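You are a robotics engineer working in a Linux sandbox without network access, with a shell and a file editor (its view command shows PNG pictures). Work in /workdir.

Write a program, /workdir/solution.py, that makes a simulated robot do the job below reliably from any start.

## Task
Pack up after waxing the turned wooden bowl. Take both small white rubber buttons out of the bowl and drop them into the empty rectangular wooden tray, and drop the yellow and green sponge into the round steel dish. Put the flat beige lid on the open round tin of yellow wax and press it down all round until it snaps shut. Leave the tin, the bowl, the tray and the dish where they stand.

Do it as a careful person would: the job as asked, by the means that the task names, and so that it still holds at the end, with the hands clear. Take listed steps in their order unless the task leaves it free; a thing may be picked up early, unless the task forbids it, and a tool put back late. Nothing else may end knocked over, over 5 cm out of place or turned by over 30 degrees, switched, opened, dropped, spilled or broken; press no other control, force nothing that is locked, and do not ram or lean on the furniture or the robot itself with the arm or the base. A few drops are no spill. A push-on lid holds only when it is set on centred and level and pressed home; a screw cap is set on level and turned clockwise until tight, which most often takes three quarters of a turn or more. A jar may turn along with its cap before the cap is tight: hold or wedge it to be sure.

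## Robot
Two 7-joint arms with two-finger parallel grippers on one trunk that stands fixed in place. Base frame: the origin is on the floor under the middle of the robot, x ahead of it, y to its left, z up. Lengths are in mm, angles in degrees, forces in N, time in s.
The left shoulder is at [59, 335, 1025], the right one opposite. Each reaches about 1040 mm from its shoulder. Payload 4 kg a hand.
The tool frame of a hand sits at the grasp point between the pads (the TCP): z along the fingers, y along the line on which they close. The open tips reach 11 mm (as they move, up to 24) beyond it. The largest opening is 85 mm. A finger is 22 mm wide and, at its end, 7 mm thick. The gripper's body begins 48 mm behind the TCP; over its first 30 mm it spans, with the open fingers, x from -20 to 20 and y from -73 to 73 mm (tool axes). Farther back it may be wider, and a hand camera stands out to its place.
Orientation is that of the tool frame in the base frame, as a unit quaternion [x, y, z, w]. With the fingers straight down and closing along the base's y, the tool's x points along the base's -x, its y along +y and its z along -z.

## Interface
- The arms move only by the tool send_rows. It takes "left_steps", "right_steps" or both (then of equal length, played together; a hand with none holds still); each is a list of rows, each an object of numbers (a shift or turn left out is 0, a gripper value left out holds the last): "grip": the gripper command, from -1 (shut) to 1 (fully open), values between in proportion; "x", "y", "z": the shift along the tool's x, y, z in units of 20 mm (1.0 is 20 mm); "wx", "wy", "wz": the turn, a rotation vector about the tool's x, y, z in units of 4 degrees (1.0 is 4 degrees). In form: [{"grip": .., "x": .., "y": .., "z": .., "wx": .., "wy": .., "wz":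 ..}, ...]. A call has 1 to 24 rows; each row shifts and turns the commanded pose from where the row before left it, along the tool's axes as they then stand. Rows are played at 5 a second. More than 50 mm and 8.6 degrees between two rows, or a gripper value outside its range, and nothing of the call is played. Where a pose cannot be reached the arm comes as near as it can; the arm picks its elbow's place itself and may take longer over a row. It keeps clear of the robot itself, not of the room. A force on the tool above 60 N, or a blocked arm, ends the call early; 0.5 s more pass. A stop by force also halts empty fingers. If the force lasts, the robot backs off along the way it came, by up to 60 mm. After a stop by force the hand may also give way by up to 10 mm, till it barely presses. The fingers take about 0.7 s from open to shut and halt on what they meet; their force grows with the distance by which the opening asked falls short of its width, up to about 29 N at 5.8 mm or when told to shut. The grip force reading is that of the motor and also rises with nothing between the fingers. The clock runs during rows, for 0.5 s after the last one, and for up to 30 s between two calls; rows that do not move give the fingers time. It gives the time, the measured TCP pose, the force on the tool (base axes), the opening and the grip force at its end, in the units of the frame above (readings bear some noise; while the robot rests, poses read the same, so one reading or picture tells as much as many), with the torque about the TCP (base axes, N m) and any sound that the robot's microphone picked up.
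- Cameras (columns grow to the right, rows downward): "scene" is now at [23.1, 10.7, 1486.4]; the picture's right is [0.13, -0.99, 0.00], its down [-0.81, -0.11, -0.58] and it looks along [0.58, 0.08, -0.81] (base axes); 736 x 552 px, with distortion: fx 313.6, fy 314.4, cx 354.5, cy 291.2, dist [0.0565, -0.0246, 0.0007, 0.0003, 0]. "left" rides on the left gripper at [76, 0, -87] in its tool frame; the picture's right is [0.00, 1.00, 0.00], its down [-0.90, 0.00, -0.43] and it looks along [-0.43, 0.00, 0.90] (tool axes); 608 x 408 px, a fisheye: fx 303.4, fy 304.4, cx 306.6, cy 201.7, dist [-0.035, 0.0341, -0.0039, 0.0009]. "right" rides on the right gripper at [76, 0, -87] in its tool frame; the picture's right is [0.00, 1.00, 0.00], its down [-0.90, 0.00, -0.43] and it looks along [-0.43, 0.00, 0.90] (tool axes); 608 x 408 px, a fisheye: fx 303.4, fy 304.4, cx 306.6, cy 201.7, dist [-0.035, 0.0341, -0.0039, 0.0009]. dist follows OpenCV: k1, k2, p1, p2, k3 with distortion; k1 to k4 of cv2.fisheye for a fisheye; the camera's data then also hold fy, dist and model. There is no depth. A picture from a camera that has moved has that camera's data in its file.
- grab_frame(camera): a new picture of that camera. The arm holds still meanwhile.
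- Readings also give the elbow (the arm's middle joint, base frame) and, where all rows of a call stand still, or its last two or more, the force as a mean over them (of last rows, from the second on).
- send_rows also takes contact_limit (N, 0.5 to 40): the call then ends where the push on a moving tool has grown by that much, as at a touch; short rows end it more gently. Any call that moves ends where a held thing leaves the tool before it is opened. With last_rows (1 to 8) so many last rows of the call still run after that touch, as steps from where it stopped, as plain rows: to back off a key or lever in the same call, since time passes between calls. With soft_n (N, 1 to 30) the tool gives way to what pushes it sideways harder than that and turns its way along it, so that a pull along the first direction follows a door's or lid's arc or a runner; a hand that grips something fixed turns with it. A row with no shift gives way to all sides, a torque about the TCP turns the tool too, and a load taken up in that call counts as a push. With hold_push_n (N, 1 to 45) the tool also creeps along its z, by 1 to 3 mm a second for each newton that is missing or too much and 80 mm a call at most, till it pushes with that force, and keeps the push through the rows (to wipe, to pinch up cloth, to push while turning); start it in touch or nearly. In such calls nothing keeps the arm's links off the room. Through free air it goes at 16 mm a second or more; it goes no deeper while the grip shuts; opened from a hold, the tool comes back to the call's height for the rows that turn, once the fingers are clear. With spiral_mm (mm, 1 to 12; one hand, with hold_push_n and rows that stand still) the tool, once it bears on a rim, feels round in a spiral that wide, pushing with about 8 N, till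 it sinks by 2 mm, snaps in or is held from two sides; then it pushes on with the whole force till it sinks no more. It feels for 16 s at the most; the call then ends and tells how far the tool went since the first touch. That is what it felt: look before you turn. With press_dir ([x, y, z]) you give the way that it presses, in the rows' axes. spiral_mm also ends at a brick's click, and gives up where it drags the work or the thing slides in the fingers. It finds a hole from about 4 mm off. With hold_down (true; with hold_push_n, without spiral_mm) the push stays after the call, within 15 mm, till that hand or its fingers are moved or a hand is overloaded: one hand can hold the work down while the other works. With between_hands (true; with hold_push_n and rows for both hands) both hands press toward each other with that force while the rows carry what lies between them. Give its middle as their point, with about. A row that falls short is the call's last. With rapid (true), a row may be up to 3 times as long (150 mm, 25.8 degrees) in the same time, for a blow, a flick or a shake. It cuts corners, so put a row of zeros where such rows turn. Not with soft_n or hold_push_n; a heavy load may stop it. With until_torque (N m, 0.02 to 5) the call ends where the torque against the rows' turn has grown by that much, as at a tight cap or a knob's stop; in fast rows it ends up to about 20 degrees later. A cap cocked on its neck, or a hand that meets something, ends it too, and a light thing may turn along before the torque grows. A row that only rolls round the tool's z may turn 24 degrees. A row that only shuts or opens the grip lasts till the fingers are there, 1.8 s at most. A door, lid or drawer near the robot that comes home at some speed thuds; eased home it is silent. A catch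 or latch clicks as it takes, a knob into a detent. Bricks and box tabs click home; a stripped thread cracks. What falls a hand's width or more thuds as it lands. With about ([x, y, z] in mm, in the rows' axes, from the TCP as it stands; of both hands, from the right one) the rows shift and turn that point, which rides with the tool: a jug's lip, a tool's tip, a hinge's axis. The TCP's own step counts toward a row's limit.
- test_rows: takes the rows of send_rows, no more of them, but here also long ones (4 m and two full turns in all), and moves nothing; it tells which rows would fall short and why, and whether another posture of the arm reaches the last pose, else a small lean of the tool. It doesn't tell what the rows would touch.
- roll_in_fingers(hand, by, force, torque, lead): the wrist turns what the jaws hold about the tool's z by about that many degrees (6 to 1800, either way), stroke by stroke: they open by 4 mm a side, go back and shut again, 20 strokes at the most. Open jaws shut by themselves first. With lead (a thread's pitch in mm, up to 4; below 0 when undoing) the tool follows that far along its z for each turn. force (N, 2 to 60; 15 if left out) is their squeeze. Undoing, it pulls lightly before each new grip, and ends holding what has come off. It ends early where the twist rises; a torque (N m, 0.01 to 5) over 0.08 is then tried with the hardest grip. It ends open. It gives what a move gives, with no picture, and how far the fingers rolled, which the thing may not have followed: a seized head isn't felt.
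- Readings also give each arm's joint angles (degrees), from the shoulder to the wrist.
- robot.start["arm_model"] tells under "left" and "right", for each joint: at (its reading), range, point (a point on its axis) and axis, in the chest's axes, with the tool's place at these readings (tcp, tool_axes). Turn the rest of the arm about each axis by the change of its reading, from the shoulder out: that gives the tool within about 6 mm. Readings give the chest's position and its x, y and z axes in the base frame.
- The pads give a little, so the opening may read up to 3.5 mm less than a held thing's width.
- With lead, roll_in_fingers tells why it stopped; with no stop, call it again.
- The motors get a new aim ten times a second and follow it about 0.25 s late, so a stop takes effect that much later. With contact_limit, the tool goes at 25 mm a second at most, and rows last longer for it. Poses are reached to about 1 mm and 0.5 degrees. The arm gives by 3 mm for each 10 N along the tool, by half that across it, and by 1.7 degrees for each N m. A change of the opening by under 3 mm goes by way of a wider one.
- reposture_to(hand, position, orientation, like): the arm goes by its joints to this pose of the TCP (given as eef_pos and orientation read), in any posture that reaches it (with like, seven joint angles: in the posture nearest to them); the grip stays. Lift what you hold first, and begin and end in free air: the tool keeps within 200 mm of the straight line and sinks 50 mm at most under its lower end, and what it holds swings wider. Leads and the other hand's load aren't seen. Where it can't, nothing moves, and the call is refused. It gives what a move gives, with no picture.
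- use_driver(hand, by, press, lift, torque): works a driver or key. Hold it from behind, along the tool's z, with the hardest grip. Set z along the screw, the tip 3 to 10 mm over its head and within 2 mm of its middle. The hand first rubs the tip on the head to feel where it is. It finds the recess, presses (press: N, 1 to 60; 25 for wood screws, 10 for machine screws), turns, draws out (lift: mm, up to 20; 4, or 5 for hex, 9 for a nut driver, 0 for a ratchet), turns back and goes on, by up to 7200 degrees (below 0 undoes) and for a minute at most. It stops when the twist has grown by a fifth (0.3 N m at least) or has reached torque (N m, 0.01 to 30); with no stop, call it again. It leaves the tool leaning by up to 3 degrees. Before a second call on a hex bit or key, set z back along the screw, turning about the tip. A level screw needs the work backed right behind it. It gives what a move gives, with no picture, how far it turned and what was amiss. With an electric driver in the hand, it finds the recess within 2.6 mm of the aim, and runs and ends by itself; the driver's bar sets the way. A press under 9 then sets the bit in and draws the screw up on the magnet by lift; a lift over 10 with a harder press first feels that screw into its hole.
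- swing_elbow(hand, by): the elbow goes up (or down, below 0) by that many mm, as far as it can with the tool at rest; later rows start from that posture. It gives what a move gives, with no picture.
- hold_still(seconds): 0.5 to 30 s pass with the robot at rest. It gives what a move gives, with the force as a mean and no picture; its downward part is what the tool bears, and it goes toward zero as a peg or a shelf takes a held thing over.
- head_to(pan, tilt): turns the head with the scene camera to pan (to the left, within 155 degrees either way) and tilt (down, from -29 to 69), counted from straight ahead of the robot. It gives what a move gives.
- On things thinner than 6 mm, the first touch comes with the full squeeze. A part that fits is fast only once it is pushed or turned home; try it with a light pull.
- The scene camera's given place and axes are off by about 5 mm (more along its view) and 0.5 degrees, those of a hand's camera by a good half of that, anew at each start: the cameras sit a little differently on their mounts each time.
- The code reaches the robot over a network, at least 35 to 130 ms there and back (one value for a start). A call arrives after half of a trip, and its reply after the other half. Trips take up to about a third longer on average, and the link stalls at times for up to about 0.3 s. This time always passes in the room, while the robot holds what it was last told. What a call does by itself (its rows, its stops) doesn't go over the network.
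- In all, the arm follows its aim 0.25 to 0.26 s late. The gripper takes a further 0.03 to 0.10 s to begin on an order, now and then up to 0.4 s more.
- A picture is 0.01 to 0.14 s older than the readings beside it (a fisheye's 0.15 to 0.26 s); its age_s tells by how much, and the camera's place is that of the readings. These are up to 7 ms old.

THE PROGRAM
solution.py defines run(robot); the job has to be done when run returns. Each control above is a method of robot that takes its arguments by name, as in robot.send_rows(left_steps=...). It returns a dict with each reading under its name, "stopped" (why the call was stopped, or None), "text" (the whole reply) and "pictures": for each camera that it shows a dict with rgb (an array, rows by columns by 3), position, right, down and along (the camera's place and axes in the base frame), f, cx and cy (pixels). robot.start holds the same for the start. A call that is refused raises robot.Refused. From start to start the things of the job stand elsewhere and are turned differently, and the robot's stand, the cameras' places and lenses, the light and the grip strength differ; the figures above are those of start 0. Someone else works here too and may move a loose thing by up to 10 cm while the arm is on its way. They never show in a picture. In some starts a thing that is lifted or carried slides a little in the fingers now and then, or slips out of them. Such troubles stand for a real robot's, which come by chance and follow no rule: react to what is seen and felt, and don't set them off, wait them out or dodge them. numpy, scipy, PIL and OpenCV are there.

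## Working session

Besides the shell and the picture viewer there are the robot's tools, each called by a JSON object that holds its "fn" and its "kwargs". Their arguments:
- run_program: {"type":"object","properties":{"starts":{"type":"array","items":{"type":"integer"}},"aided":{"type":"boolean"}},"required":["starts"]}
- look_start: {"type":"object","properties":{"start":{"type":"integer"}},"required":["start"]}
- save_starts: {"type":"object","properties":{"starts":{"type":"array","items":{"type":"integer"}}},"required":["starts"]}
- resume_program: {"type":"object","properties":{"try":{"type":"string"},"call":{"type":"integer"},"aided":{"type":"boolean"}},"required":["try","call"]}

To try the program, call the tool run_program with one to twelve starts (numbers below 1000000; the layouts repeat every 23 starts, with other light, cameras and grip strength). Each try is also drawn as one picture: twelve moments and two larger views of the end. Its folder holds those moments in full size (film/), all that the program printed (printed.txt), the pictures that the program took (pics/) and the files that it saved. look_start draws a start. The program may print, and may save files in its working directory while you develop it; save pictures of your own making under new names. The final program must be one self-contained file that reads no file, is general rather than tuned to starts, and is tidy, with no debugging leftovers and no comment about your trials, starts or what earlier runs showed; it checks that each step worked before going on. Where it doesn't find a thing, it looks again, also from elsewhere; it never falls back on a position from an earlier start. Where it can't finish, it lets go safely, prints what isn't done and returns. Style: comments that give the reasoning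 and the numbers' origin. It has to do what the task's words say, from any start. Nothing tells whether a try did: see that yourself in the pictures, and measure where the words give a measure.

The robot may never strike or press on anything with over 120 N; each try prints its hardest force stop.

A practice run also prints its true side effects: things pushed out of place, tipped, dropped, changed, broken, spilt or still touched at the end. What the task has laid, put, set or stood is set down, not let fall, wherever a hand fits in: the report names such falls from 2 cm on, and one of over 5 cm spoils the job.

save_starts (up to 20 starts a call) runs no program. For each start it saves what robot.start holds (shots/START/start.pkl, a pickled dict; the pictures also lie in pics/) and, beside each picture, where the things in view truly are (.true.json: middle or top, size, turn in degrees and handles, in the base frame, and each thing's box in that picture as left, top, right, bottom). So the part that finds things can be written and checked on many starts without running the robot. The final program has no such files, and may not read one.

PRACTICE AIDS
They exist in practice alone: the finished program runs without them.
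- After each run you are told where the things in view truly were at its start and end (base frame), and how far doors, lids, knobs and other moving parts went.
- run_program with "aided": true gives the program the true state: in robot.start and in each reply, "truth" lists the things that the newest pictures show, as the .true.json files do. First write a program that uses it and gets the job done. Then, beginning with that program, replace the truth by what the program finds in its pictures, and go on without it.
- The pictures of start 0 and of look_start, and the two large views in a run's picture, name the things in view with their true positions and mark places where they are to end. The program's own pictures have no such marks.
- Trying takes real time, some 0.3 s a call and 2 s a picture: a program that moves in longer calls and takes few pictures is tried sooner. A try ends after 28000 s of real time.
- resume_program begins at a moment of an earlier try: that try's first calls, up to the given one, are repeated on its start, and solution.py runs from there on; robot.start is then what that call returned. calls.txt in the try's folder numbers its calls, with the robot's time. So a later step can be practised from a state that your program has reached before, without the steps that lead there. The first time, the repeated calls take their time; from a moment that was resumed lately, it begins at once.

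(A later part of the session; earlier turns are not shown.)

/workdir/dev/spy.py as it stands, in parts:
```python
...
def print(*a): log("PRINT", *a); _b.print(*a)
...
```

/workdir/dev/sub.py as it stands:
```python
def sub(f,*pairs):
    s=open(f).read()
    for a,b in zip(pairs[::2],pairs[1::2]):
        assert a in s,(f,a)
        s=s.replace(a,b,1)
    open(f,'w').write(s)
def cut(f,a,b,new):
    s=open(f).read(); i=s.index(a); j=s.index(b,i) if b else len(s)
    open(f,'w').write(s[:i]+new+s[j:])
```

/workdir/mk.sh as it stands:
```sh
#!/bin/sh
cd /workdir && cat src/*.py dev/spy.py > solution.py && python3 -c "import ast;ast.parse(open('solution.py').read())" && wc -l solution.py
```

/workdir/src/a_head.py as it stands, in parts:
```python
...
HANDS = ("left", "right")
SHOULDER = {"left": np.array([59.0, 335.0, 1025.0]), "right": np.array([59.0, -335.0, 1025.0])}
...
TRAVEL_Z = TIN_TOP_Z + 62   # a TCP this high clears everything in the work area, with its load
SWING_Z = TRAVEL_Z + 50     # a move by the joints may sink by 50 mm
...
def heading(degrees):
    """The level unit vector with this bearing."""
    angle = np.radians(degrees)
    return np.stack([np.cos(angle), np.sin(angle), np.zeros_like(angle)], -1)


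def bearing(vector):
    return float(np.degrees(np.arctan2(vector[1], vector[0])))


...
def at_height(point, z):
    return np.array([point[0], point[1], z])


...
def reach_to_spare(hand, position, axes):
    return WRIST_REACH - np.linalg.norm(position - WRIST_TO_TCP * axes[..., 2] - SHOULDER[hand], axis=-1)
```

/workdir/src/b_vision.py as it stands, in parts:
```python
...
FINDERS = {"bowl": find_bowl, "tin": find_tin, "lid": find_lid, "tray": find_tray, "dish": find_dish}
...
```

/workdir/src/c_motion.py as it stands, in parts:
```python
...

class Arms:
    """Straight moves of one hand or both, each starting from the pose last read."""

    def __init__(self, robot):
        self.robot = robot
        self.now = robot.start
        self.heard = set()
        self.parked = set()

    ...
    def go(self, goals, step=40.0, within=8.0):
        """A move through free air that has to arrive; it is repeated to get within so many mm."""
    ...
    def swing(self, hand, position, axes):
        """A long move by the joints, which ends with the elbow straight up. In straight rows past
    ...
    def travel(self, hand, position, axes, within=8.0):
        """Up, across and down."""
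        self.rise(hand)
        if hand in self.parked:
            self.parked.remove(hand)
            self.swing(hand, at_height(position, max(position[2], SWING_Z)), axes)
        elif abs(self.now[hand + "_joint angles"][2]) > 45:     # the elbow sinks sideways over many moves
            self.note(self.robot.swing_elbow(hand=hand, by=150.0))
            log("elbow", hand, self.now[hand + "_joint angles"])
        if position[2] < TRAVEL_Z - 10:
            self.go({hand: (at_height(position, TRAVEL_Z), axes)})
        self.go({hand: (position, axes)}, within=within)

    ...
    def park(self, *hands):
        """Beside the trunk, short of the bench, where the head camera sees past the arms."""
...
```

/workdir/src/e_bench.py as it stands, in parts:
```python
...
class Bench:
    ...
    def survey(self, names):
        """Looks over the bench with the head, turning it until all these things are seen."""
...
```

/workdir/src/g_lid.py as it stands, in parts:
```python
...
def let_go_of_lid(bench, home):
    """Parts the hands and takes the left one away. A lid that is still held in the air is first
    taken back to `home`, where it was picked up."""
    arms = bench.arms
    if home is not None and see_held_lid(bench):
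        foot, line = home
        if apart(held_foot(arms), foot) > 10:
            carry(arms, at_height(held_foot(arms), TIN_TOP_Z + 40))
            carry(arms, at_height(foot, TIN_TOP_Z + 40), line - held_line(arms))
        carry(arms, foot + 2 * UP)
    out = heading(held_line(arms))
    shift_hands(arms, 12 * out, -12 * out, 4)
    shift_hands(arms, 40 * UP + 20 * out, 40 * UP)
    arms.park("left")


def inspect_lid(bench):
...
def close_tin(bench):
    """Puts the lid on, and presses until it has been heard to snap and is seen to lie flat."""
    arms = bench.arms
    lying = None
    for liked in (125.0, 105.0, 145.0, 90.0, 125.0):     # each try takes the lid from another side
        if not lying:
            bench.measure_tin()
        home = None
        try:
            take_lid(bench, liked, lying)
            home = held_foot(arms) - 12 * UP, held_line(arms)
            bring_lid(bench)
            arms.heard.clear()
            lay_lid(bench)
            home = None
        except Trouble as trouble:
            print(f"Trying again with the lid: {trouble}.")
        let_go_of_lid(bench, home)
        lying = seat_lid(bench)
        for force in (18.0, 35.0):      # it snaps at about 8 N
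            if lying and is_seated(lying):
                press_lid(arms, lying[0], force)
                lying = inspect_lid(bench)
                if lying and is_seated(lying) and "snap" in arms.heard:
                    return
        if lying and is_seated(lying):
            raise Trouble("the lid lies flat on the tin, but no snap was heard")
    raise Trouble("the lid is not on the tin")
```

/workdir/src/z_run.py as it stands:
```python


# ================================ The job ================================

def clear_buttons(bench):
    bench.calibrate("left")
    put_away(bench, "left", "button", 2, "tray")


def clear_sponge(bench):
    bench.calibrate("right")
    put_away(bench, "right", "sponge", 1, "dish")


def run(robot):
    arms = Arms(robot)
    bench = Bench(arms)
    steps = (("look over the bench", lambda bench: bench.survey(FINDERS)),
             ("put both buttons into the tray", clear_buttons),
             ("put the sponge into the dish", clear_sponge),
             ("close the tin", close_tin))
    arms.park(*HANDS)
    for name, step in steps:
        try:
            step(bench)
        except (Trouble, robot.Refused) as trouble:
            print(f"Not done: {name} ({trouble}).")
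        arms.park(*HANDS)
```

{"fn": "run_program", "kwargs": {"starts": [10,11,12,13,14,15,16,17], "aided": true}}

```text
start 10: the program crashed; ended at 52 s after 31 calls; force stops 0; side effects: none; picture: runs/023_start10/film.png
truly, at the start (base frame, mm): tin of beeswax polish middle [675.0, -82.0, 927.0], turned -27.0 degrees; rubber gripping button middle [778.0, 180.0, 874.0], turned -90.0 degrees; button tray middle [603.0, 400.0, 863.0], turned 83.0 degrees; rubber gripping button middle [822.0, 180.0, 874.0], turned -90.0 degrees; waxing sponge middle [800.0, 132.0, 870.0]; steel parts dish middle [882.0, -151.0, 873.0], turned 179.0 degrees; cherry bowl blank middle [680.0, -100.0, 882.0], turned -90.0 degrees; wax tin lid middle [630.0, -290.0, 855.0], turned -90.0 degrees
truly, at the end (base frame, mm): tin of beeswax polish middle [675.0, -82.0, 927.0], turned -27.0 degrees; rubber gripping button middle [778.0, 180.0, 874.0], turned -90.0 degrees; button tray middle [603.0, 400.0, 863.0], turned 83.0 degrees; rubber gripping button middle [822.0, 180.0, 874.0], turned -90.0 degrees; waxing sponge middle [800.0, 132.0, 870.0]; steel parts dish middle [882.0, -151.0, 873.0], turned 179.0 degrees; turned cherry bowl middle [800.0, 150.0, 882.0], turned -90.0 degrees; tool drawer middle [729.0, 100.0, 719.0], slid to 0.0 (shut 0.0, open 330.0); third plywood jaw middle [1009.0, 135.0, 935.0], slid to 0.0 (shut 0.0, open 18.0); cherry bowl blank middle [680.0, -100.0, 882.0], turned -90.0 degrees; fourth plywood jaw middle [1060.0, 13.0, 935.0], slid to -0.0 (shut 0.0, open 18.0); sanding block middle [985.0, 400.0, 865.0], turned -86.0 degrees; second plywood jaw middle [1131.0, 187.0, 935.0], slid to 0.0 (shut 0.0, open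 18.0); drilled plywood strip middle [650.0, -550.0, 858.0], turned -90.0 degrees; long chuck key middle [1096.0, -123.0, 859.0], turned -82.0 degrees; first plywood jaw middle [1182.0, 64.0, 935.0], slid to 0.0 (shut 0.0, open 18.0)
truly, parts that move: tool drawer slides from 0 (shut) to 330 (open) mm: 0 at the start, 0 to 0 on the way, 0 at the end; third plywood jaw slides from 0 (shut) to 18 (open) mm: 0 at the start, 0 to 0 on the way, 0 at the end; fourth plywood jaw slides from 0 (shut) to 18 (open) mm: -0 at the start, -0 to -0 on the way, -0 at the end; second plywood jaw slides from 0 (shut) to 18 (open) mm: 0 at the start, 0 to 0 on the way, 0 at the end; first plywood jaw slides from 0 (shut) to 18 (open) mm: 0 at the start, 0 to 0 on the way, 0 at the end
Traceback (most recent call last):
  File "solution.py", line 1316, in run
    def run(robot): _run(_Spy(robot))
                    ~~~~^^^^^^^^^^^^^
  File "solution.py", line 1271, in run
    step(bench)
    ~~~~^^^^^^^
  File "solution.py", line 1253, in clear_buttons
    put_away(bench, "left", "button", 2, "tray")
    ~~~~~~~~^^^^^^^^^^^^^^^^^^^^^^^^^^^^^^^^^^^^
  File "solution.py", line 951, in put_away
    hold = pick_up(bench, hand, choices, seen["button"] + seen["sponge"])
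  File "solution.py", line 883, in pick_up
    log("plan", _, position, spin_and_lean(axes), opening, thing.at, thing.size, T("gripping"), T("sponge"))
                                                                                                ~^^^^^^^^^^
  File "solution.py", line 1287, in T
    return [(t["centre"], t["tilt"]) for t in _S.get("truth", []) if name in t["name"]]
                          ~^^^^^^^^
KeyError: 'tilt'

start 11: the program crashed; ended at 54 s after 31 calls; force stops 0; side effects: none; picture: runs/023_start11/film.png
truly, at the start (base frame, mm): tin of beeswax polish middle [611.0, -138.0, 927.0], turned 85.0 degrees; rubber gripping button middle [728.0, 130.0, 874.0], turned -90.0 degrees; button tray middle [596.0, 416.0, 863.0], turned 106.0 degrees; rubber gripping button middle [772.0, 130.0, 874.0], turned -90.0 degrees; waxing sponge middle [750.0, 82.0, 870.0]; steel parts dish middle [812.0, -180.0, 873.0], turned 84.0 degrees; cherry bowl blank middle [630.0, -150.0, 882.0], turned -90.0 degrees; wax tin lid middle [580.0, -340.0, 855.0], turned -90.0 degrees; turned cherry bowl middle [750.0, 100.0, 882.0], turned -90.0 degrees
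truly, at the end (base frame, mm): tin of beeswax polish middle [611.0, -138.0, 927.0], turned 85.0 degrees; rubber gripping button middle [728.0, 130.0, 874.0], turned -90.0 degrees; button tray middle [596.0, 416.0, 863.0], turned 106.0 degrees; rubber gripping button middle [772.0, 130.0, 874.0], turned -90.0 degrees; waxing sponge middle [750.0, 82.0, 870.0]; steel parts dish middle [812.0, -180.0, 873.0], turned 84.0 degrees; turned cherry bowl middle [750.0, 100.0, 882.0], turned -90.0 degrees; tool drawer middle [679.0, 50.0, 719.0], slid to 0.0 (shut 0.0, open 330.0); third plywood jaw middle [959.0, 85.0, 935.0], slid to 0.0 (shut 0.0, open 18.0); cherry bowl blank middle [630.0, -150.0, 882.0], turned -90.0 degrees; sanding block middle [935.0, 350.0, 865.0], turned -86.0 degrees; fourth plywood jaw middle [1010.0, -37.0, 935.0], slid to -0.0 (shut 0.0, open 18.0); drilled plywood strip middle [600.0, -600.0, 858.0], turned -90.0 degrees; second plywood jaw middle [1081.0, 137.0, 935.0], slid to 0.0 (shut 0.0, open 18.0); long chuck key middle [1046.0, -173.0, 859.0], turned -82.0 degrees
truly, parts that move: tool drawer slides from 0 (shut) to 330 (open) mm: 0 at the start, 0 to 0 on the way, 0 at the end; third plywood jaw slides from 0 (shut) to 18 (open) mm: 0 at the start, 0 to 0 on the way, 0 at the end; fourth plywood jaw slides from 0 (shut) to 18 (open) mm: -0 at the start, -0 to -0 on the way, -0 at the end; second plywood jaw slides from 0 (shut) to 18 (open) mm: 0 at the start, 0 to 0 on the way, 0 at the end; first plywood jaw slides from 0 (shut) to 18 (open) mm: 0 at the start, 0 to 0 on the way, 0 at the end
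Traceback (most recent call last):
  File "solution.py", line 1316, in run
    def run(robot): _run(_Spy(robot))
                    ~~~~^^^^^^^^^^^^^
  File "solution.py", line 1271, in run
    step(bench)
    ~~~~^^^^^^^
  File "solution.py", line 1253, in clear_buttons
    put_away(bench, "left", "button", 2, "tray")
    ~~~~~~~~^^^^^^^^^^^^^^^^^^^^^^^^^^^^^^^^^^^^
  File "solution.py", line 951, in put_away
    hold = pick_up(bench, hand, choices, seen["button"] + seen["sponge"])
  File "solution.py", line 883, in pick_up
    log("plan", _, position, spin_and_lean(axes), opening, thing.at, thing.size, T("gripping"), T("sponge"))
                                                                                                ~^^^^^^^^^^
  File "solution.py", line 1287, in T
    return [(t["centre"], t["tilt"]) for t in _S.get("truth", []) if name in t["name"]]
                          ~^^^^^^^^
KeyError: 'tilt'

start 12: the program crashed; ended at 52 s after 31 calls; force stops 0; side effects: none; picture: runs/023_start12/film.png
truly, at the start (base frame, mm): tin of beeswax polish middle [634.0, -201.0, 927.0], turned -138.0 degrees; rubber gripping button middle [728.0, 80.0, 874.0], turned -90.0 degrees; button tray middle [616.0, 362.0, 863.0], turned -82.0 degrees; rubber gripping button middle [772.0, 80.0, 874.0], turned -90.0 degrees; waxing sponge middle [750.0, 32.0, 870.0]; steel parts dish middle [836.0, -154.0, 873.0], turned -1.0 degrees; drilled plywood strip middle [600.0, -650.0, 858.0], turned -90.0 degrees
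truly, at the end (base frame, mm): tin of beeswax polish middle [634.0, -201.0, 927.0], turned -138.0 degrees; rubber gripping button middle [728.0, 80.0, 874.0], turned -90.0 degrees; button tray middle [616.0, 362.0, 863.0], turned -82.0 degrees; rubber gripping button middle [772.0, 80.0, 874.0], turned -90.0 degrees; waxing sponge middle [750.0, 32.0, 870.0]; steel parts dish middle [836.0, -154.0, 873.0], turned -1.0 degrees; turned cherry bowl middle [750.0, 50.0, 882.0], turned -90.0 degrees; tool drawer middle [679.0, 0.0, 719.0], slid to 0.0 (shut 0.0, open 330.0); third plywood jaw middle [959.0, 35.0, 935.0], slid to 0.0 (shut 0.0, open 18.0); cherry bowl blank middle [630.0, -200.0, 882.0], turned -90.0 degrees; sanding block middle [935.0, 300.0, 865.0], turned -86.0 degrees; fourth plywood jaw middle [1010.0, -87.0, 935.0], slid to -0.0 (shut 0.0, open 18.0); drilled plywood strip middle [600.0, -650.0, 858.0], turned -90.0 degrees; second plywood jaw middle [1081.0, 87.0, 935.0], slid to 0.0 (shut 0.0, open 18.0); wax tin lid middle [580.0, -390.0, 855.0], turned -90.0 degrees; long chuck key middle [1046.0, -223.0, 859.0], turned -82.0 degrees
truly, parts that move: tool drawer slides from 0 (shut) to 330 (open) mm: 0 at the start, 0 to 0 on the way, 0 at the end; third plywood jaw slides from 0 (shut) to 18 (open) mm: 0 at the start, 0 to 0 on the way, 0 at the end; fourth plywood jaw slides from 0 (shut) to 18 (open) mm: -0 at the start, -0 to -0 on the way, -0 at the end; press ram slides from 0 (shut) to 29 (open) mm: 0 at the start, 0 to 0 on the way, 0 at the end; second plywood jaw slides from 0 (shut) to 18 (open) mm: 0 at the start, 0 to 0 on the way, 0 at the end
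Traceback (most recent call last):
  File "solution.py", line 1316, in run
    def run(robot): _run(_Spy(robot))
                    ~~~~^^^^^^^^^^^^^
  File "solution.py", line 1271, in run
    step(bench)
    ~~~~^^^^^^^
  File "solution.py", line 1253, in clear_buttons
    put_away(bench, "left", "button", 2, "tray")
    ~~~~~~~~^^^^^^^^^^^^^^^^^^^^^^^^^^^^^^^^^^^^
  File "solution.py", line 951, in put_away
    hold = pick_up(bench, hand, choices, seen["button"] + seen["sponge"])
  File "solution.py", line 883, in pick_up
    log("plan", _, position, spin_and_lean(axes), opening, thing.at, thing.size, T("gripping"), T("sponge"))
                                                                                                ~^^^^^^^^^^
  File "solution.py", line 1287, in T
    return [(t["centre"], t["tilt"]) for t in _S.get("truth", []) if name in t["name"]]
                          ~^^^^^^^^
KeyError: 'tilt'

start 13: the program crashed; ended at 53 s after 31 calls; force stops 0; side effects: none; picture: runs/023_start13/film.png
truly, at the start (base frame, mm): tin of beeswax polish middle [555.0, -150.0, 927.0], turned -90.0 degrees; rubber gripping button middle [678.0, 130.0, 874.0], turned -90.0 degrees; button tray middle [627.0, 354.0, 863.0], turned -104.0 degrees; rubber gripping button middle [722.0, 130.0, 874.0], turned -90.0 degrees; waxing sponge middle [700.0, 82.0, 870.0]; steel parts dish middle [780.0, -170.0, 873.0], turned -90.0 degrees; cherry bowl blank middle [580.0, -150.0, 882.0], turned -90.0 degrees; wax tin lid middle [530.0, -340.0, 855.0], turned -90.0 degrees; turned cherry bowl middle [700.0, 100.0, 882.0], turned -90.0 degrees
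truly, at the end (base frame, mm): tin of beeswax polish middle [555.0, -150.0, 927.0], turned -90.0 degrees; rubber gripping button middle [678.0, 130.0, 874.0], turned -90.0 degrees; button tray middle [627.0, 354.0, 863.0], turned -104.0 degrees; rubber gripping button middle [722.0, 130.0, 874.0], turned -90.0 degrees; waxing sponge middle [700.0, 82.0, 870.0]; steel parts dish middle [780.0, -170.0, 873.0], turned -90.0 degrees; turned cherry bowl middle [700.0, 100.0, 882.0], turned -90.0 degrees; third plywood jaw middle [909.0, 86.0, 935.0], slid to 0.0 (shut 0.0, open 18.0); tool drawer middle [629.0, 50.0, 719.0], slid to 0.0 (shut 0.0, open 330.0); cherry bowl blank middle [580.0, -150.0, 882.0], turned -90.0 degrees; sanding block middle [885.0, 350.0, 865.0], turned -86.0 degrees; fourth plywood jaw middle [960.0, -37.0, 935.0], slid to -0.0 (shut 0.0, open 18.0); drilled plywood strip middle [550.0, -600.0, 858.0], turned -90.0 degrees; second plywood jaw middle [1031.0, 137.0, 935.0], slid to 0.0 (shut 0.0, open 18.0); long chuck key middle [996.0, -173.0, 859.0], turned -82.0 degrees; wax tin lid middle [530.0, -340.0, 855.0], turned -90.0 degrees
truly, parts that move: tool drawer slides from 0 (shut) to 330 (open) mm: 0 at the start, 0 to 0 on the way, 0 at the end; third plywood jaw slides from 0 (shut) to 18 (open) mm: 0 at the start, 0 to 0 on the way, 0 at the end; fourth plywood jaw slides from 0 (shut) to 18 (open) mm: -0 at the start, -0 to -0 on the way, -0 at the end; second plywood jaw slides from 0 (shut) to 18 (open) mm: 0 at the start, 0 to 0 on the way, 0 at the end
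Traceback (most recent call last):
  File "solution.py", line 1316, in run
    def run(robot): _run(_Spy(robot))
                    ~~~~^^^^^^^^^^^^^
  File "solution.py", line 1271, in run
    step(bench)
    ~~~~^^^^^^^
  File "solution.py", line 1253, in clear_buttons
    put_away(bench, "left", "button", 2, "tray")
    ~~~~~~~~^^^^^^^^^^^^^^^^^^^^^^^^^^^^^^^^^^^^
  File "solution.py", line 951, in put_away
    hold = pick_up(bench, hand, choices, seen["button"] + seen["sponge"])
  File "solution.py", line 883, in pick_up
    log("plan", _, position, spin_and_lean(axes), opening, thing.at, thing.size, T("gripping"), T("sponge"))
                                                                                                ~^^^^^^^^^^
  File "solution.py", line 1287, in T
    return [(t["centre"], t["tilt"]) for t in _S.get("truth", []) if name in t["name"]]
                          ~^^^^^^^^
KeyError: 'tilt'

start 14: the program crashed; ended at 52 s after 31 calls; force stops 0; side effects: none; picture: runs/023_start14/film.png
truly, at the start (base frame, mm): tin of beeswax polish middle [702.0, -111.0, 927.0], turned -176.0 degrees; rubber gripping button middle [778.0, 180.0, 874.0], turned -90.0 degrees; button tray middle [584.0, 462.0, 863.0], turned 78.0 degrees; rubber gripping button middle [822.0, 180.0, 874.0], turned -90.0 degrees; waxing sponge middle [800.0, 132.0, 870.0]; steel parts dish middle [887.0, -175.0, 873.0], turned -2.0 degrees; drilled plywood strip middle [650.0, -550.0, 858.0], turned -90.0 degrees
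truly, at the end (base frame, mm): tin of beeswax polish middle [702.0, -111.0, 927.0], turned -176.0 degrees; rubber gripping button middle [778.0, 180.0, 874.0], turned -90.0 degrees; button tray middle [584.0, 462.0, 863.0], turned 78.0 degrees; rubber gripping button middle [822.0, 180.0, 874.0], turned -90.0 degrees; waxing sponge middle [800.0, 132.0, 870.0]; steel parts dish middle [887.0, -175.0, 873.0], turned -2.0 degrees; turned cherry bowl middle [800.0, 150.0, 882.0], turned -90.0 degrees; tool drawer middle [729.0, 100.0, 719.0], slid to 0.0 (shut 0.0, open 330.0); third plywood jaw middle [1009.0, 135.0, 935.0], slid to 0.0 (shut 0.0, open 18.0); cherry bowl blank middle [680.0, -100.0, 882.0], turned -90.0 degrees; fourth plywood jaw middle [1060.0, 13.0, 935.0], slid to -0.0 (shut 0.0, open 18.0); sanding block middle [985.0, 400.0, 865.0], turned -86.0 degrees; second plywood jaw middle [1131.0, 187.0, 935.0], slid to 0.0 (shut 0.0, open 18.0); drilled plywood strip middle [650.0, -550.0, 858.0], turned -90.0 degrees; long chuck key middle [1096.0, -123.0, 859.0], turned -82.0 degrees; first plywood jaw middle [1182.0, 64.0, 935.0], slid to 0.0 (shut 0.0, open 18.0)
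truly, parts that move: tool drawer slides from 0 (shut) to 330 (open) mm: 0 at the start, 0 to 0 on the way, 0 at the end; third plywood jaw slides from 0 (shut) to 18 (open) mm: 0 at the start, 0 to 0 on the way, 0 at the end; fourth plywood jaw slides from 0 (shut) to 18 (open) mm: -0 at the start, -0 to -0 on the way, -0 at the end; press ram slides from 0 (shut) to 29 (open) mm: 0 at the start, 0 to 0 on the way, 0 at the end; second plywood jaw slides from 0 (shut) to 18 (open) mm: 0 at the start, 0 to 0 on the way, 0 at the end; first plywood jaw slides from 0 (shut) to 18 (open) mm: 0 at the start, 0 to 0 on the way, 0 at the end
Traceback (most recent call last):
  File "solution.py", line 1316, in run
    def run(robot): _run(_Spy(robot))
                    ~~~~^^^^^^^^^^^^^
  File "solution.py", line 1271, in run
    step(bench)
    ~~~~^^^^^^^
  File "solution.py", line 1253, in clear_buttons
    put_away(bench, "left", "button", 2, "tray")
    ~~~~~~~~^^^^^^^^^^^^^^^^^^^^^^^^^^^^^^^^^^^^
  File "solution.py", line 951, in put_away
    hold = pick_up(bench, hand, choices, seen["button"] + seen["sponge"])
  File "solution.py", line 883, in pick_up
    log("plan", _, position, spin_and_lean(axes), opening, thing.at, thing.size, T("gripping"), T("sponge"))
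                                                                                                ~^^^^^^^^^^
  File "solution.py", line 1287, in T
    return [(t["centre"], t["tilt"]) for t in _S.get("truth", []) if name in t["name"]]
                          ~^^^^^^^^
KeyError: 'tilt'

start 15: the program crashed; ended at 52 s after 31 calls; force stops 0; side effects: none; picture: runs/023_start15/film.png
truly, at the start (base frame, mm): tin of beeswax polish middle [643.0, -189.0, 927.0], turned -22.0 degrees; rubber gripping button middle [728.0, 80.0, 874.0], turned -90.0 degrees; button tray middle [556.0, 371.0, 863.0], turned 45.0 degrees; rubber gripping button middle [772.0, 80.0, 874.0], turned -90.0 degrees; waxing sponge middle [750.0, 32.0, 870.0]; steel parts dish middle [823.0, -231.0, 873.0], turned 14.0 degrees; drilled plywood strip middle [600.0, -650.0, 858.0], turned -90.0 degrees
truly, at the end (base frame, mm): tin of beeswax polish middle [643.0, -189.0, 927.0], turned -22.0 degrees; rubber gripping button middle [728.0, 80.0, 874.0], turned -90.0 degrees; button tray middle [556.0, 371.0, 863.0], turned 45.0 degrees; rubber gripping button middle [772.0, 80.0, 874.0], turned -90.0 degrees; waxing sponge middle [750.0, 32.0, 870.0]; steel parts dish middle [823.0, -231.0, 873.0], turned 14.0 degrees; turned cherry bowl middle [750.0, 50.0, 882.0], turned -90.0 degrees; tool drawer middle [679.0, 0.0, 719.0], slid to 0.0 (shut 0.0, open 330.0); third plywood jaw middle [959.0, 36.0, 935.0], slid to 0.0 (shut 0.0, open 18.0); cherry bowl blank middle [630.0, -200.0, 882.0], turned -90.0 degrees; sanding block middle [935.0, 300.0, 865.0], turned -86.0 degrees; fourth plywood jaw middle [1010.0, -87.0, 935.0], slid to -0.0 (shut 0.0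, open 18.0); drilled plywood strip middle [600.0, -650.0, 858.0], turned -90.0 degrees; second plywood jaw middle [1081.0, 87.0, 935.0], slid to 0.0 (shut 0.0, open 18.0); wax tin lid middle [580.0, -390.0, 855.0], turned -90.0 degrees; long chuck key middle [1046.0, -223.0, 859.0], turned -82.0 degrees
truly, parts that move: tool drawer slides from 0 (shut) to 330 (open) mm: 0 at the start, 0 to 0 on the way, 0 at the end; third plywood jaw slides from 0 (shut) to 18 (open) mm: 0 at the start, 0 to 0 on the way, 0 at the end; fourth plywood jaw slides from 0 (shut) to 18 (open) mm: -0 at the start, -0 to -0 on the way, -0 at the end; press ram slides from 0 (shut) to 29 (open) mm: 0 at the start, 0 to 0 on the way, 0 at the end; second plywood jaw slides from 0 (shut) to 18 (open) mm: 0 at the start, 0 to 0 on the way, 0 at the end
Traceback (most recent call last):
  File "solution.py", line 1316, in run
    def run(robot): _run(_Spy(robot))
                    ~~~~^^^^^^^^^^^^^
  File "solution.py", line 1271, in run
    step(bench)
    ~~~~^^^^^^^
  File "solution.py", line 1253, in clear_buttons
    put_away(bench, "left", "button", 2, "tray")
    ~~~~~~~~^^^^^^^^^^^^^^^^^^^^^^^^^^^^^^^^^^^^
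  File "solution.py", line 951, in put_away
    hold = pick_up(bench, hand, choices, seen["button"] + seen["sponge"])
  File "solution.py", line 883, in pick_up
    log("plan", _, position, spin_and_lean(axes), opening, thing.at, thing.size, T("gripping"), T("sponge"))
                                                                                                ~^^^^^^^^^^
  File "solution.py", line 1287, in T
    return [(t["centre"], t["tilt"]) for t in _S.get("truth", []) if name in t["name"]]
                          ~^^^^^^^^
KeyError: 'tilt'

start 16: the program crashed; ended at 54 s after 31 calls; force stops 0; side effects: none; picture: runs/023_start16/film.png
truly, at the start (base frame, mm): tin of beeswax polish middle [644.0, -158.0, 927.0], turned 164.0 degrees; rubber gripping button middle [728.0, 130.0, 874.0], turned -90.0 degrees; button tray middle [589.0, 441.0, 863.0], turned -93.0 degrees; rubber gripping button middle [772.0, 130.0, 874.0], turned -90.0 degrees; waxing sponge middle [750.0, 82.0, 870.0]; steel parts dish middle [819.0, -153.0, 873.0], turned 13.0 degrees; drilled plywood strip middle [600.0, -600.0, 858.0], turned -90.0 degrees
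truly, at the end (base frame, mm): tin of beeswax polish middle [644.0, -158.0, 927.0], turned 164.0 degrees; rubber gripping button middle [728.0, 130.0, 874.0], turned -90.0 degrees; button tray middle [589.0, 441.0, 863.0], turned -93.0 degrees; rubber gripping button middle [772.0, 130.0, 874.0], turned -90.0 degrees; waxing sponge middle [750.0, 82.0, 870.0]; steel parts dish middle [819.0, -153.0, 873.0], turned 13.0 degrees; turned cherry bowl middle [750.0, 100.0, 882.0], turned -90.0 degrees; tool drawer middle [679.0, 50.0, 719.0], slid to 0.0 (shut 0.0, open 330.0); third plywood jaw middle [959.0, 86.0, 935.0], slid to 0.0 (shut 0.0, open 18.0); cherry bowl blank middle [630.0, -150.0, 882.0], turned -90.0 degrees; sanding block middle [935.0, 350.0, 865.0], turned -86.0 degrees; fourth plywood jaw middle [1010.0, -37.0, 935.0], slid to -0.0 (shut 0.0, open 18.0); drilled plywood strip middle [600.0, -600.0, 858.0], turned -90.0 degrees; second plywood jaw middle [1081.0, 137.0, 935.0], slid to 0.0 (shut 0.0, open 18.0); long chuck key middle [1046.0, -173.0, 859.0], turned -82.0 degrees; first plywood jaw middle [1132.0, 14.0, 935.0], slid to 0.0 (shut 0.0, open 18.0)
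truly, parts that move: tool drawer slides from 0 (shut) to 330 (open) mm: 0 at the start, 0 to 0 on the way, 0 at the end; third plywood jaw slides from 0 (shut) to 18 (open) mm: 0 at the start, 0 to 0 on the way, 0 at the end; fourth plywood jaw slides from 0 (shut) to 18 (open) mm: -0 at the start, -0 to -0 on the way, -0 at the end; press ram slides from 0 (shut) to 29 (open) mm: 0 at the start, 0 to 0 on the way, 0 at the end; second plywood jaw slides from 0 (shut) to 18 (open) mm: 0 at the start, 0 to 0 on the way, 0 at the end; first plywood jaw slides from 0 (shut) to 18 (open) mm: 0 at the start, 0 to 0 on the way, 0 at the end
Traceback (most recent call last):
  File "solution.py", line 1316, in run
    def run(robot): _run(_Spy(robot))
                    ~~~~^^^^^^^^^^^^^
  File "solution.py", line 1271, in run
    step(bench)
    ~~~~^^^^^^^
  File "solution.py", line 1253, in clear_buttons
    put_away(bench, "left", "button", 2, "tray")
    ~~~~~~~~^^^^^^^^^^^^^^^^^^^^^^^^^^^^^^^^^^^^
  File "solution.py", line 951, in put_away
    hold = pick_up(bench, hand, choices, seen["button"] + seen["sponge"])
  File "solution.py", line 883, in pick_up
    log("plan", _, position, spin_and_lean(axes), opening, thing.at, thing.size, T("gripping"), T("sponge"))
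                                                                                                ~^^^^^^^^^^
  File "solution.py", line 1287, in T
    return [(t["centre"], t["tilt"]) for t in _S.get("truth", []) if name in t["name"]]
                          ~^^^^^^^^
KeyError: 'tilt'

start 17: the program crashed; ended at 53 s after 31 calls; force stops 0; side effects: none; picture: runs/023_start17/film.png
truly, at the start (base frame, mm): tin of beeswax polish middle [684.0, -179.0, 927.0], turned -156.0 degrees; rubber gripping button middle [778.0, 80.0, 874.0], turned -90.0 degrees; button tray middle [609.0, 329.0, 863.0], turned -93.0 degrees; rubber gripping button middle [822.0, 80.0, 874.0], turned -90.0 degrees; waxing sponge middle [800.0, 32.0, 870.0]; steel parts dish middle [871.0, -207.0, 873.0], turned 179.0 degrees
truly, at the end (base frame, mm): tin of beeswax polish middle [684.0, -179.0, 927.0], turned -156.0 degrees; rubber gripping button middle [778.0, 80.0, 874.0], turned -90.0 degrees; button tray middle [609.0, 329.0, 863.0], turned -93.0 degrees; rubber gripping button middle [822.0, 80.0, 874.0], turned -90.0 degrees; waxing sponge middle [800.0, 32.0, 870.0]; steel parts dish middle [871.0, -207.0, 873.0], turned 179.0 degrees; turned cherry bowl middle [800.0, 50.0, 882.0], turned -90.0 degrees; third plywood jaw middle [1009.0, 35.0, 935.0], slid to 0.0 (shut 0.0, open 18.0); tool drawer middle [729.0, 0.0, 719.0], slid to 0.0 (shut 0.0, open 330.0); cherry bowl blank middle [680.0, -200.0, 882.0], turned -90.0 degrees; sanding block middle [985.0, 300.0, 865.0], turned -86.0 degrees; fourth plywood jaw middle [1060.0, -87.0, 935.0], slid to -0.0 (shut 0.0, open 18.0); second plywood jaw middle [1131.0, 87.0, 935.0], slid to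 0.0 (shut 0.0, open 18.0); drilled plywood strip middle [650.0, -650.0, 858.0], turned -90.0 degrees; long chuck key middle [1096.0, -223.0, 859.0], turned -82.0 degrees; first plywood jaw middle [1182.0, -36.0, 935.0], slid to 0.0 (shut 0.0, open 18.0)
truly, parts that move: tool drawer slides from 0 (shut) to 330 (open) mm: 0 at the start, 0 to 0 on the way, 0 at the end; third plywood jaw slides from 0 (shut) to 18 (open) mm: 0 at the start, 0 to 0 on the way, 0 at the end; fourth plywood jaw slides from 0 (shut) to 18 (open) mm: -0 at the start, -0 to -0 on the way, -0 at the end; chuck pinion turns from 0 (shut) to 3240 (open) degrees: 0 at the start, 0 to 0 on the way, 0 at the end; second plywood jaw slides from 0 (shut) to 18 (open) mm: 0 at the start, 0 to 0 on the way, 0 at the end; first plywood jaw slides from 0 (shut) to 18 (open) mm: 0 at the start, 0 to 0 on the way, 0 at the end
Traceback (most recent call last):
  File "solution.py", line 1316, in run
    def run(robot): _run(_Spy(robot))
                    ~~~~^^^^^^^^^^^^^
  File "solution.py", line 1271, in run
    step(bench)
    ~~~~^^^^^^^
  File "solution.py", line 1253, in clear_buttons
    put_away(bench, "left", "button", 2, "tray")
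    ~~~~~~~~^^^^^^^^^^^^^^^^^^^^^^^^^^^^^^^^^^^^
  File "solution.py", line 951, in put_away
    hold = pick_up(bench, hand, choices, seen["button"] + seen["sponge"])
  File "solution.py", line 883, in pick_up
    log("plan", _, position, spin_and_lean(axes), opening, thing.at, thing.size, T("gripping"), T("sponge"))
                                                                                                ~^^^^^^^^^^
  File "solution.py", line 1287, in T
    return [(t["centre"], t["tilt"]) for t in _S.get("truth", []) if name in t["name"]]
                          ~^^^^^^^^
KeyError: 'tilt'
```

```bash
cd /workdir; grep -E "PRINT|STOP|NOTE|MOVED|elbow|bias" runs/023*/log.txt | grep -v "MOVED wax tin lid.*102" | cut -c10-200
```

```text
(no output)
```

```bash
cd /workdir; sed -i 's/t\["tilt"\]) for/t.get("tilt")) for/' dev/spy.py; ./mk.sh
```

```text
1316 solution.py
```

{"fn": "run_program", "kwargs": {"starts": [14], "aided": true}}

```text
start 14: the program crashed; ended at 212 s after 143 calls; force stops 0; side effects: none; picture: runs/024_start14/film.png
truly, at the start (base frame, mm): tin of beeswax polish middle [702.0, -111.0, 927.0], turned -176.0 degrees; rubber gripping button middle [778.0, 180.0, 874.0], turned -90.0 degrees; button tray middle [584.0, 462.0, 863.0], turned 78.0 degrees; rubber gripping button middle [822.0, 180.0, 874.0], turned -90.0 degrees; waxing sponge middle [800.0, 132.0, 870.0]; steel parts dish middle [887.0, -175.0, 873.0], turned -2.0 degrees; drilled plywood strip middle [650.0, -550.0, 858.0], turned -90.0 degrees
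truly, at the end (base frame, mm): tin of beeswax polish middle [702.0, -111.0, 927.0], turned -176.0 degrees; rubber gripping button middle [576.0, 433.0, 872.0], turned -7.0 degrees; button tray middle [584.0, 462.0, 863.0], turned 78.0 degrees; rubber gripping button middle [592.0, 477.0, 864.0], turned 15.0 degrees; waxing sponge middle [884.0, -169.0, 867.0]; steel parts dish middle [887.0, -175.0, 873.0], turned -2.0 degrees; press ram middle [999.0, -360.0, 1054.0], slid to 0.0 (shut 0.0, open 29.0); cherry bowl blank middle [680.0, -100.0, 882.0], turned -90.0 degrees; drilled plywood strip middle [835.0, -350.0, 858.0], turned -94.0 degrees; slotted anvil plate middle [985.0, -361.0, 898.0], turned to 0.0 degrees (shut 0.0, open 270.0); long chuck key middle [1096.0, -123.0, 859.0], turned -82.0 degrees; pencil middle [1070.0, -200.0, 854.0], turned -15.0 degrees; wax tin lid middle [630.0, -290.0, 855.0], turned -90.0 degrees; fourth plywood jaw middle [1060.0, 13.0, 935.0], slid to -0.0 (shut 0.0, open 18.0); press lever middle [1070.0, -418.0, 1165.0], turned to -0.0 degrees (shut 0.0, open 134.0); third plywood jaw middle [1009.0, 135.0, 935.0], slid to 0.0 (shut 0.0, open 18.0)
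truly, parts that move: tool drawer slides from 0 (shut) to 330 (open) mm: 0 at the start, 0 to 0 on the way, 0 at the end; third plywood jaw slides from 0 (shut) to 18 (open) mm: 0 at the start, 0 to 0 on the way, 0 at the end; fourth plywood jaw slides from 0 (shut) to 18 (open) mm: -0 at the start, -0 to -0 on the way, -0 at the end; press ram slides from 0 (shut) to 29 (open) mm: 0 at the start, 0 to 0 on the way, 0 at the end; second plywood jaw slides from 0 (shut) to 18 (open) mm: 0 at the start, 0 to 0 on the way, 0 at the end; first plywood jaw slides from 0 (shut) to 18 (open) mm: 0 at the start, 0 to 0 on the way, 0 at the end; fixings drawer slides from 0 (shut) to 330 (open) mm: 0 at the start, 0 to 0 on the way, 0 at the end; slotted anvil plate turns from 0 (shut) to 270 (open) degrees: 0 at the start, 0 to 0 on the way, 0 at the end
Traceback (most recent call last):
  File "solution.py", line 1316, in run
    def run(robot): _run(_Spy(robot))
                    ~~~~^^^^^^^^^^^^^
  File "solution.py", line 1274, in run
    arms.park(*HANDS)
    ~~~~~~~~~^^^^^^^^
  File "solution.py", line 580, in park
    self.rise(hand, SWING_Z, 30.0)
    ~~~~~~~~~^^^^^^^^^^^^^^^^^^^^^
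  File "solution.py", line 545, in rise
    self.go({hand: (at_height(position, z), axes)}, step)
    ~~~~~~~^^^^^^^^^^^^^^^^^^^^^^^^^^^^^^^^^^^^^^^^^^^^^^
  File "solution.py", line 540, in go
    raise Trouble("a pose is out of reach")
<run_path>.Trouble: a pose is out of reach
```

```bash
cd /workdir; grep -v -E "held|press" runs/024*/log.txt | cut -c1-220
```

```text
[45#23] mount left [ 1.2 -0.5 -2.1  0.3  0.2  0.1] [ 701.7 -112.2  939. ] 0.14 [([702, -111, 927], 0)]
[53#31] plan 4.07 [776.  184.5 891.3] (-72.30984022035094, ([  7.6, -23.8,   0. ])) 37.0 [778.  178.1 891. ] (19, 19, 34.0) [([778, 180, 874], 0), ([822, 180, 874], 0)] [([800, 132, 870], None)]
[67#37] at [1.6 0.4 0.3] [0.3 0.  0.5]
[68#38] gripped 19.0 [ 0.5 -0.1  0.4]
[82#45] set [-1.3  0.8  0.2] (10.619126940340625, ([24.6,  4.6,  0. ])) 19.0
[92#55] there [(([575.2, 432.2, 889. ]), 34.0)] [([576, 433, 872], 0), ([822, 180, 874], 0)] [([800, 132, 870], None)]
[100#64] plan 2.78 [817.1 178.5 896.5] (-91.60499301368648, ([16. , -0.4,  0. ])) 37.0 [821.5 178.4 891. ] (19, 19, 34.0) [([576, 433, 872], 0), ([822, 180, 874], 0)] [([800, 132, 870], None)]
[112#70] at [-0.2 -1.4 -0. ] [ 1.  -0.7 -0.2]
[114#71] gripped 19.5 [ 0.6  0.4 -0.2]
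[128#78] set [ 0.7  0.6 -1.4] (16.449224979160935, ([-4.5, 15.3,  0. ])) 18.7
[137#88] there [(([575.4, 432.8, 889. ]), 34.0), (([592. , 473.3, 874. ]), 19.0)] [([576, 433, 872], 0), ([592, 477, 864], 83)] [([800, 132, 870], None)]
[166#108] mount right [-1.1  0.1  7.7 -0.1 -0.1  0.7] [ 701.9 -110.4  939. ] 0.19 [([702, -111, 927], 0)]
[174#116] plan 1.38 [793.3 132.9 892.1] (-0.1668075989380174, ([34.8,  8.4,  0. ])) 66.0 [800.  134.5 883. ] (54, 40, 26.0) [([576, 433, 872], 0), ([592, 477, 864], 83)] [([800, 132, 870], None)]
[184#121] at [-0.1  0.1  0.1] [0.  0.5 1.1]
[186#122] gripped 5.1 [-1.  -1.9  6.1]
[198#130] set [1.7 0.8 5.5] (8.650226833330185, ([33.1, 13.6,  0. ])) 4.6
[207#140] there [(([ 884.2, -168.8,  880. ]), 26.0)] [([576, 433, 872], 0), ([592, 477, 864], 83)] [([884, -169, 867], None)]
[209#141] NOTE 141 right hand out of reach, approached as far as the arm can: row 4 (row 4: joint 4 at its end (1 is at the shoulder); short by 22.0 mm and 0.0 degrees)
[210#142] NOTE 142 right hand out of reach, approached as far as the arm can: row 1 (row 1: joint 4 at its end (1 is at the shoulder); short by 17.0 mm and 0.0 degrees)
[212#143] NOTE 143 right hand out of reach, approached as far as the arm can: row 1 (row 1: joint 4 at its end (1 is at the shoulder); short by 10.0 mm and 1.0 degrees)
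```

```bash
cd /workdir; python3 - <<'E'
exec(open('dev/sub.py').read())
sub('src/c_motion.py',
'''class Arms:''','''def overhead(hand, position, axes, z):
    """The pose at height z over this one, drawn back toward the shoulder where the arm is too
    short for it. On the way it may stretch 10 mm further than it would for a grasp."""
    point = at_height(position, z)
    while reach_to_spare(hand, point, axes) < -10:
        point -= 2.0 * heading(bearing(point - SHOULDER[hand]))
    return point, axes


class Arms:''',
'self.go({hand: (at_height(position, z), axes)}, step)','self.go({hand: overhead(hand, position, axes, z)}, step)',
'self.swing(hand, at_height(position, max(position[2], SWING_Z)), axes)','self.swing(hand, *overhead(hand, position, axes, max(position[2], SWING_Z)))',
'self.go({hand: (at_height(position, TRAVEL_Z), axes)})','self.go({hand: overhead(hand, position, axes, TRAVEL_Z)})')
cut('src/z_run.py','    steps = (',None,'''    steps = (("look over the bench", look_over_bench), ("put both buttons into the tray", clear_buttons),
             ("put the sponge into the dish", clear_sponge), ("close the tin", close_tin),
             ("take the hands away", lambda bench: arms.park(*HANDS)))
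    for name, step in steps:
        try:
            step(bench)
        except (Trouble, robot.Refused) as trouble:
            print(f"Not done: {name} ({trouble}).")
''')
sub('src/z_run.py','''def clear_buttons(bench):
''','''def look_over_bench(bench):
    bench.arms.park(*HANDS)
    bench.survey(FINDERS)


def clear_buttons(bench):
    bench.arms.park("right")
''','''def clear_sponge(bench):
''','''def clear_sponge(bench):
    bench.arms.park("left")
''')
sub('src/g_lid.py','''    lying = None
    for liked''','''    arms.park("left")
    lying = None
    for liked''')
E
./mk.sh
```

```text
1330 solution.py
```

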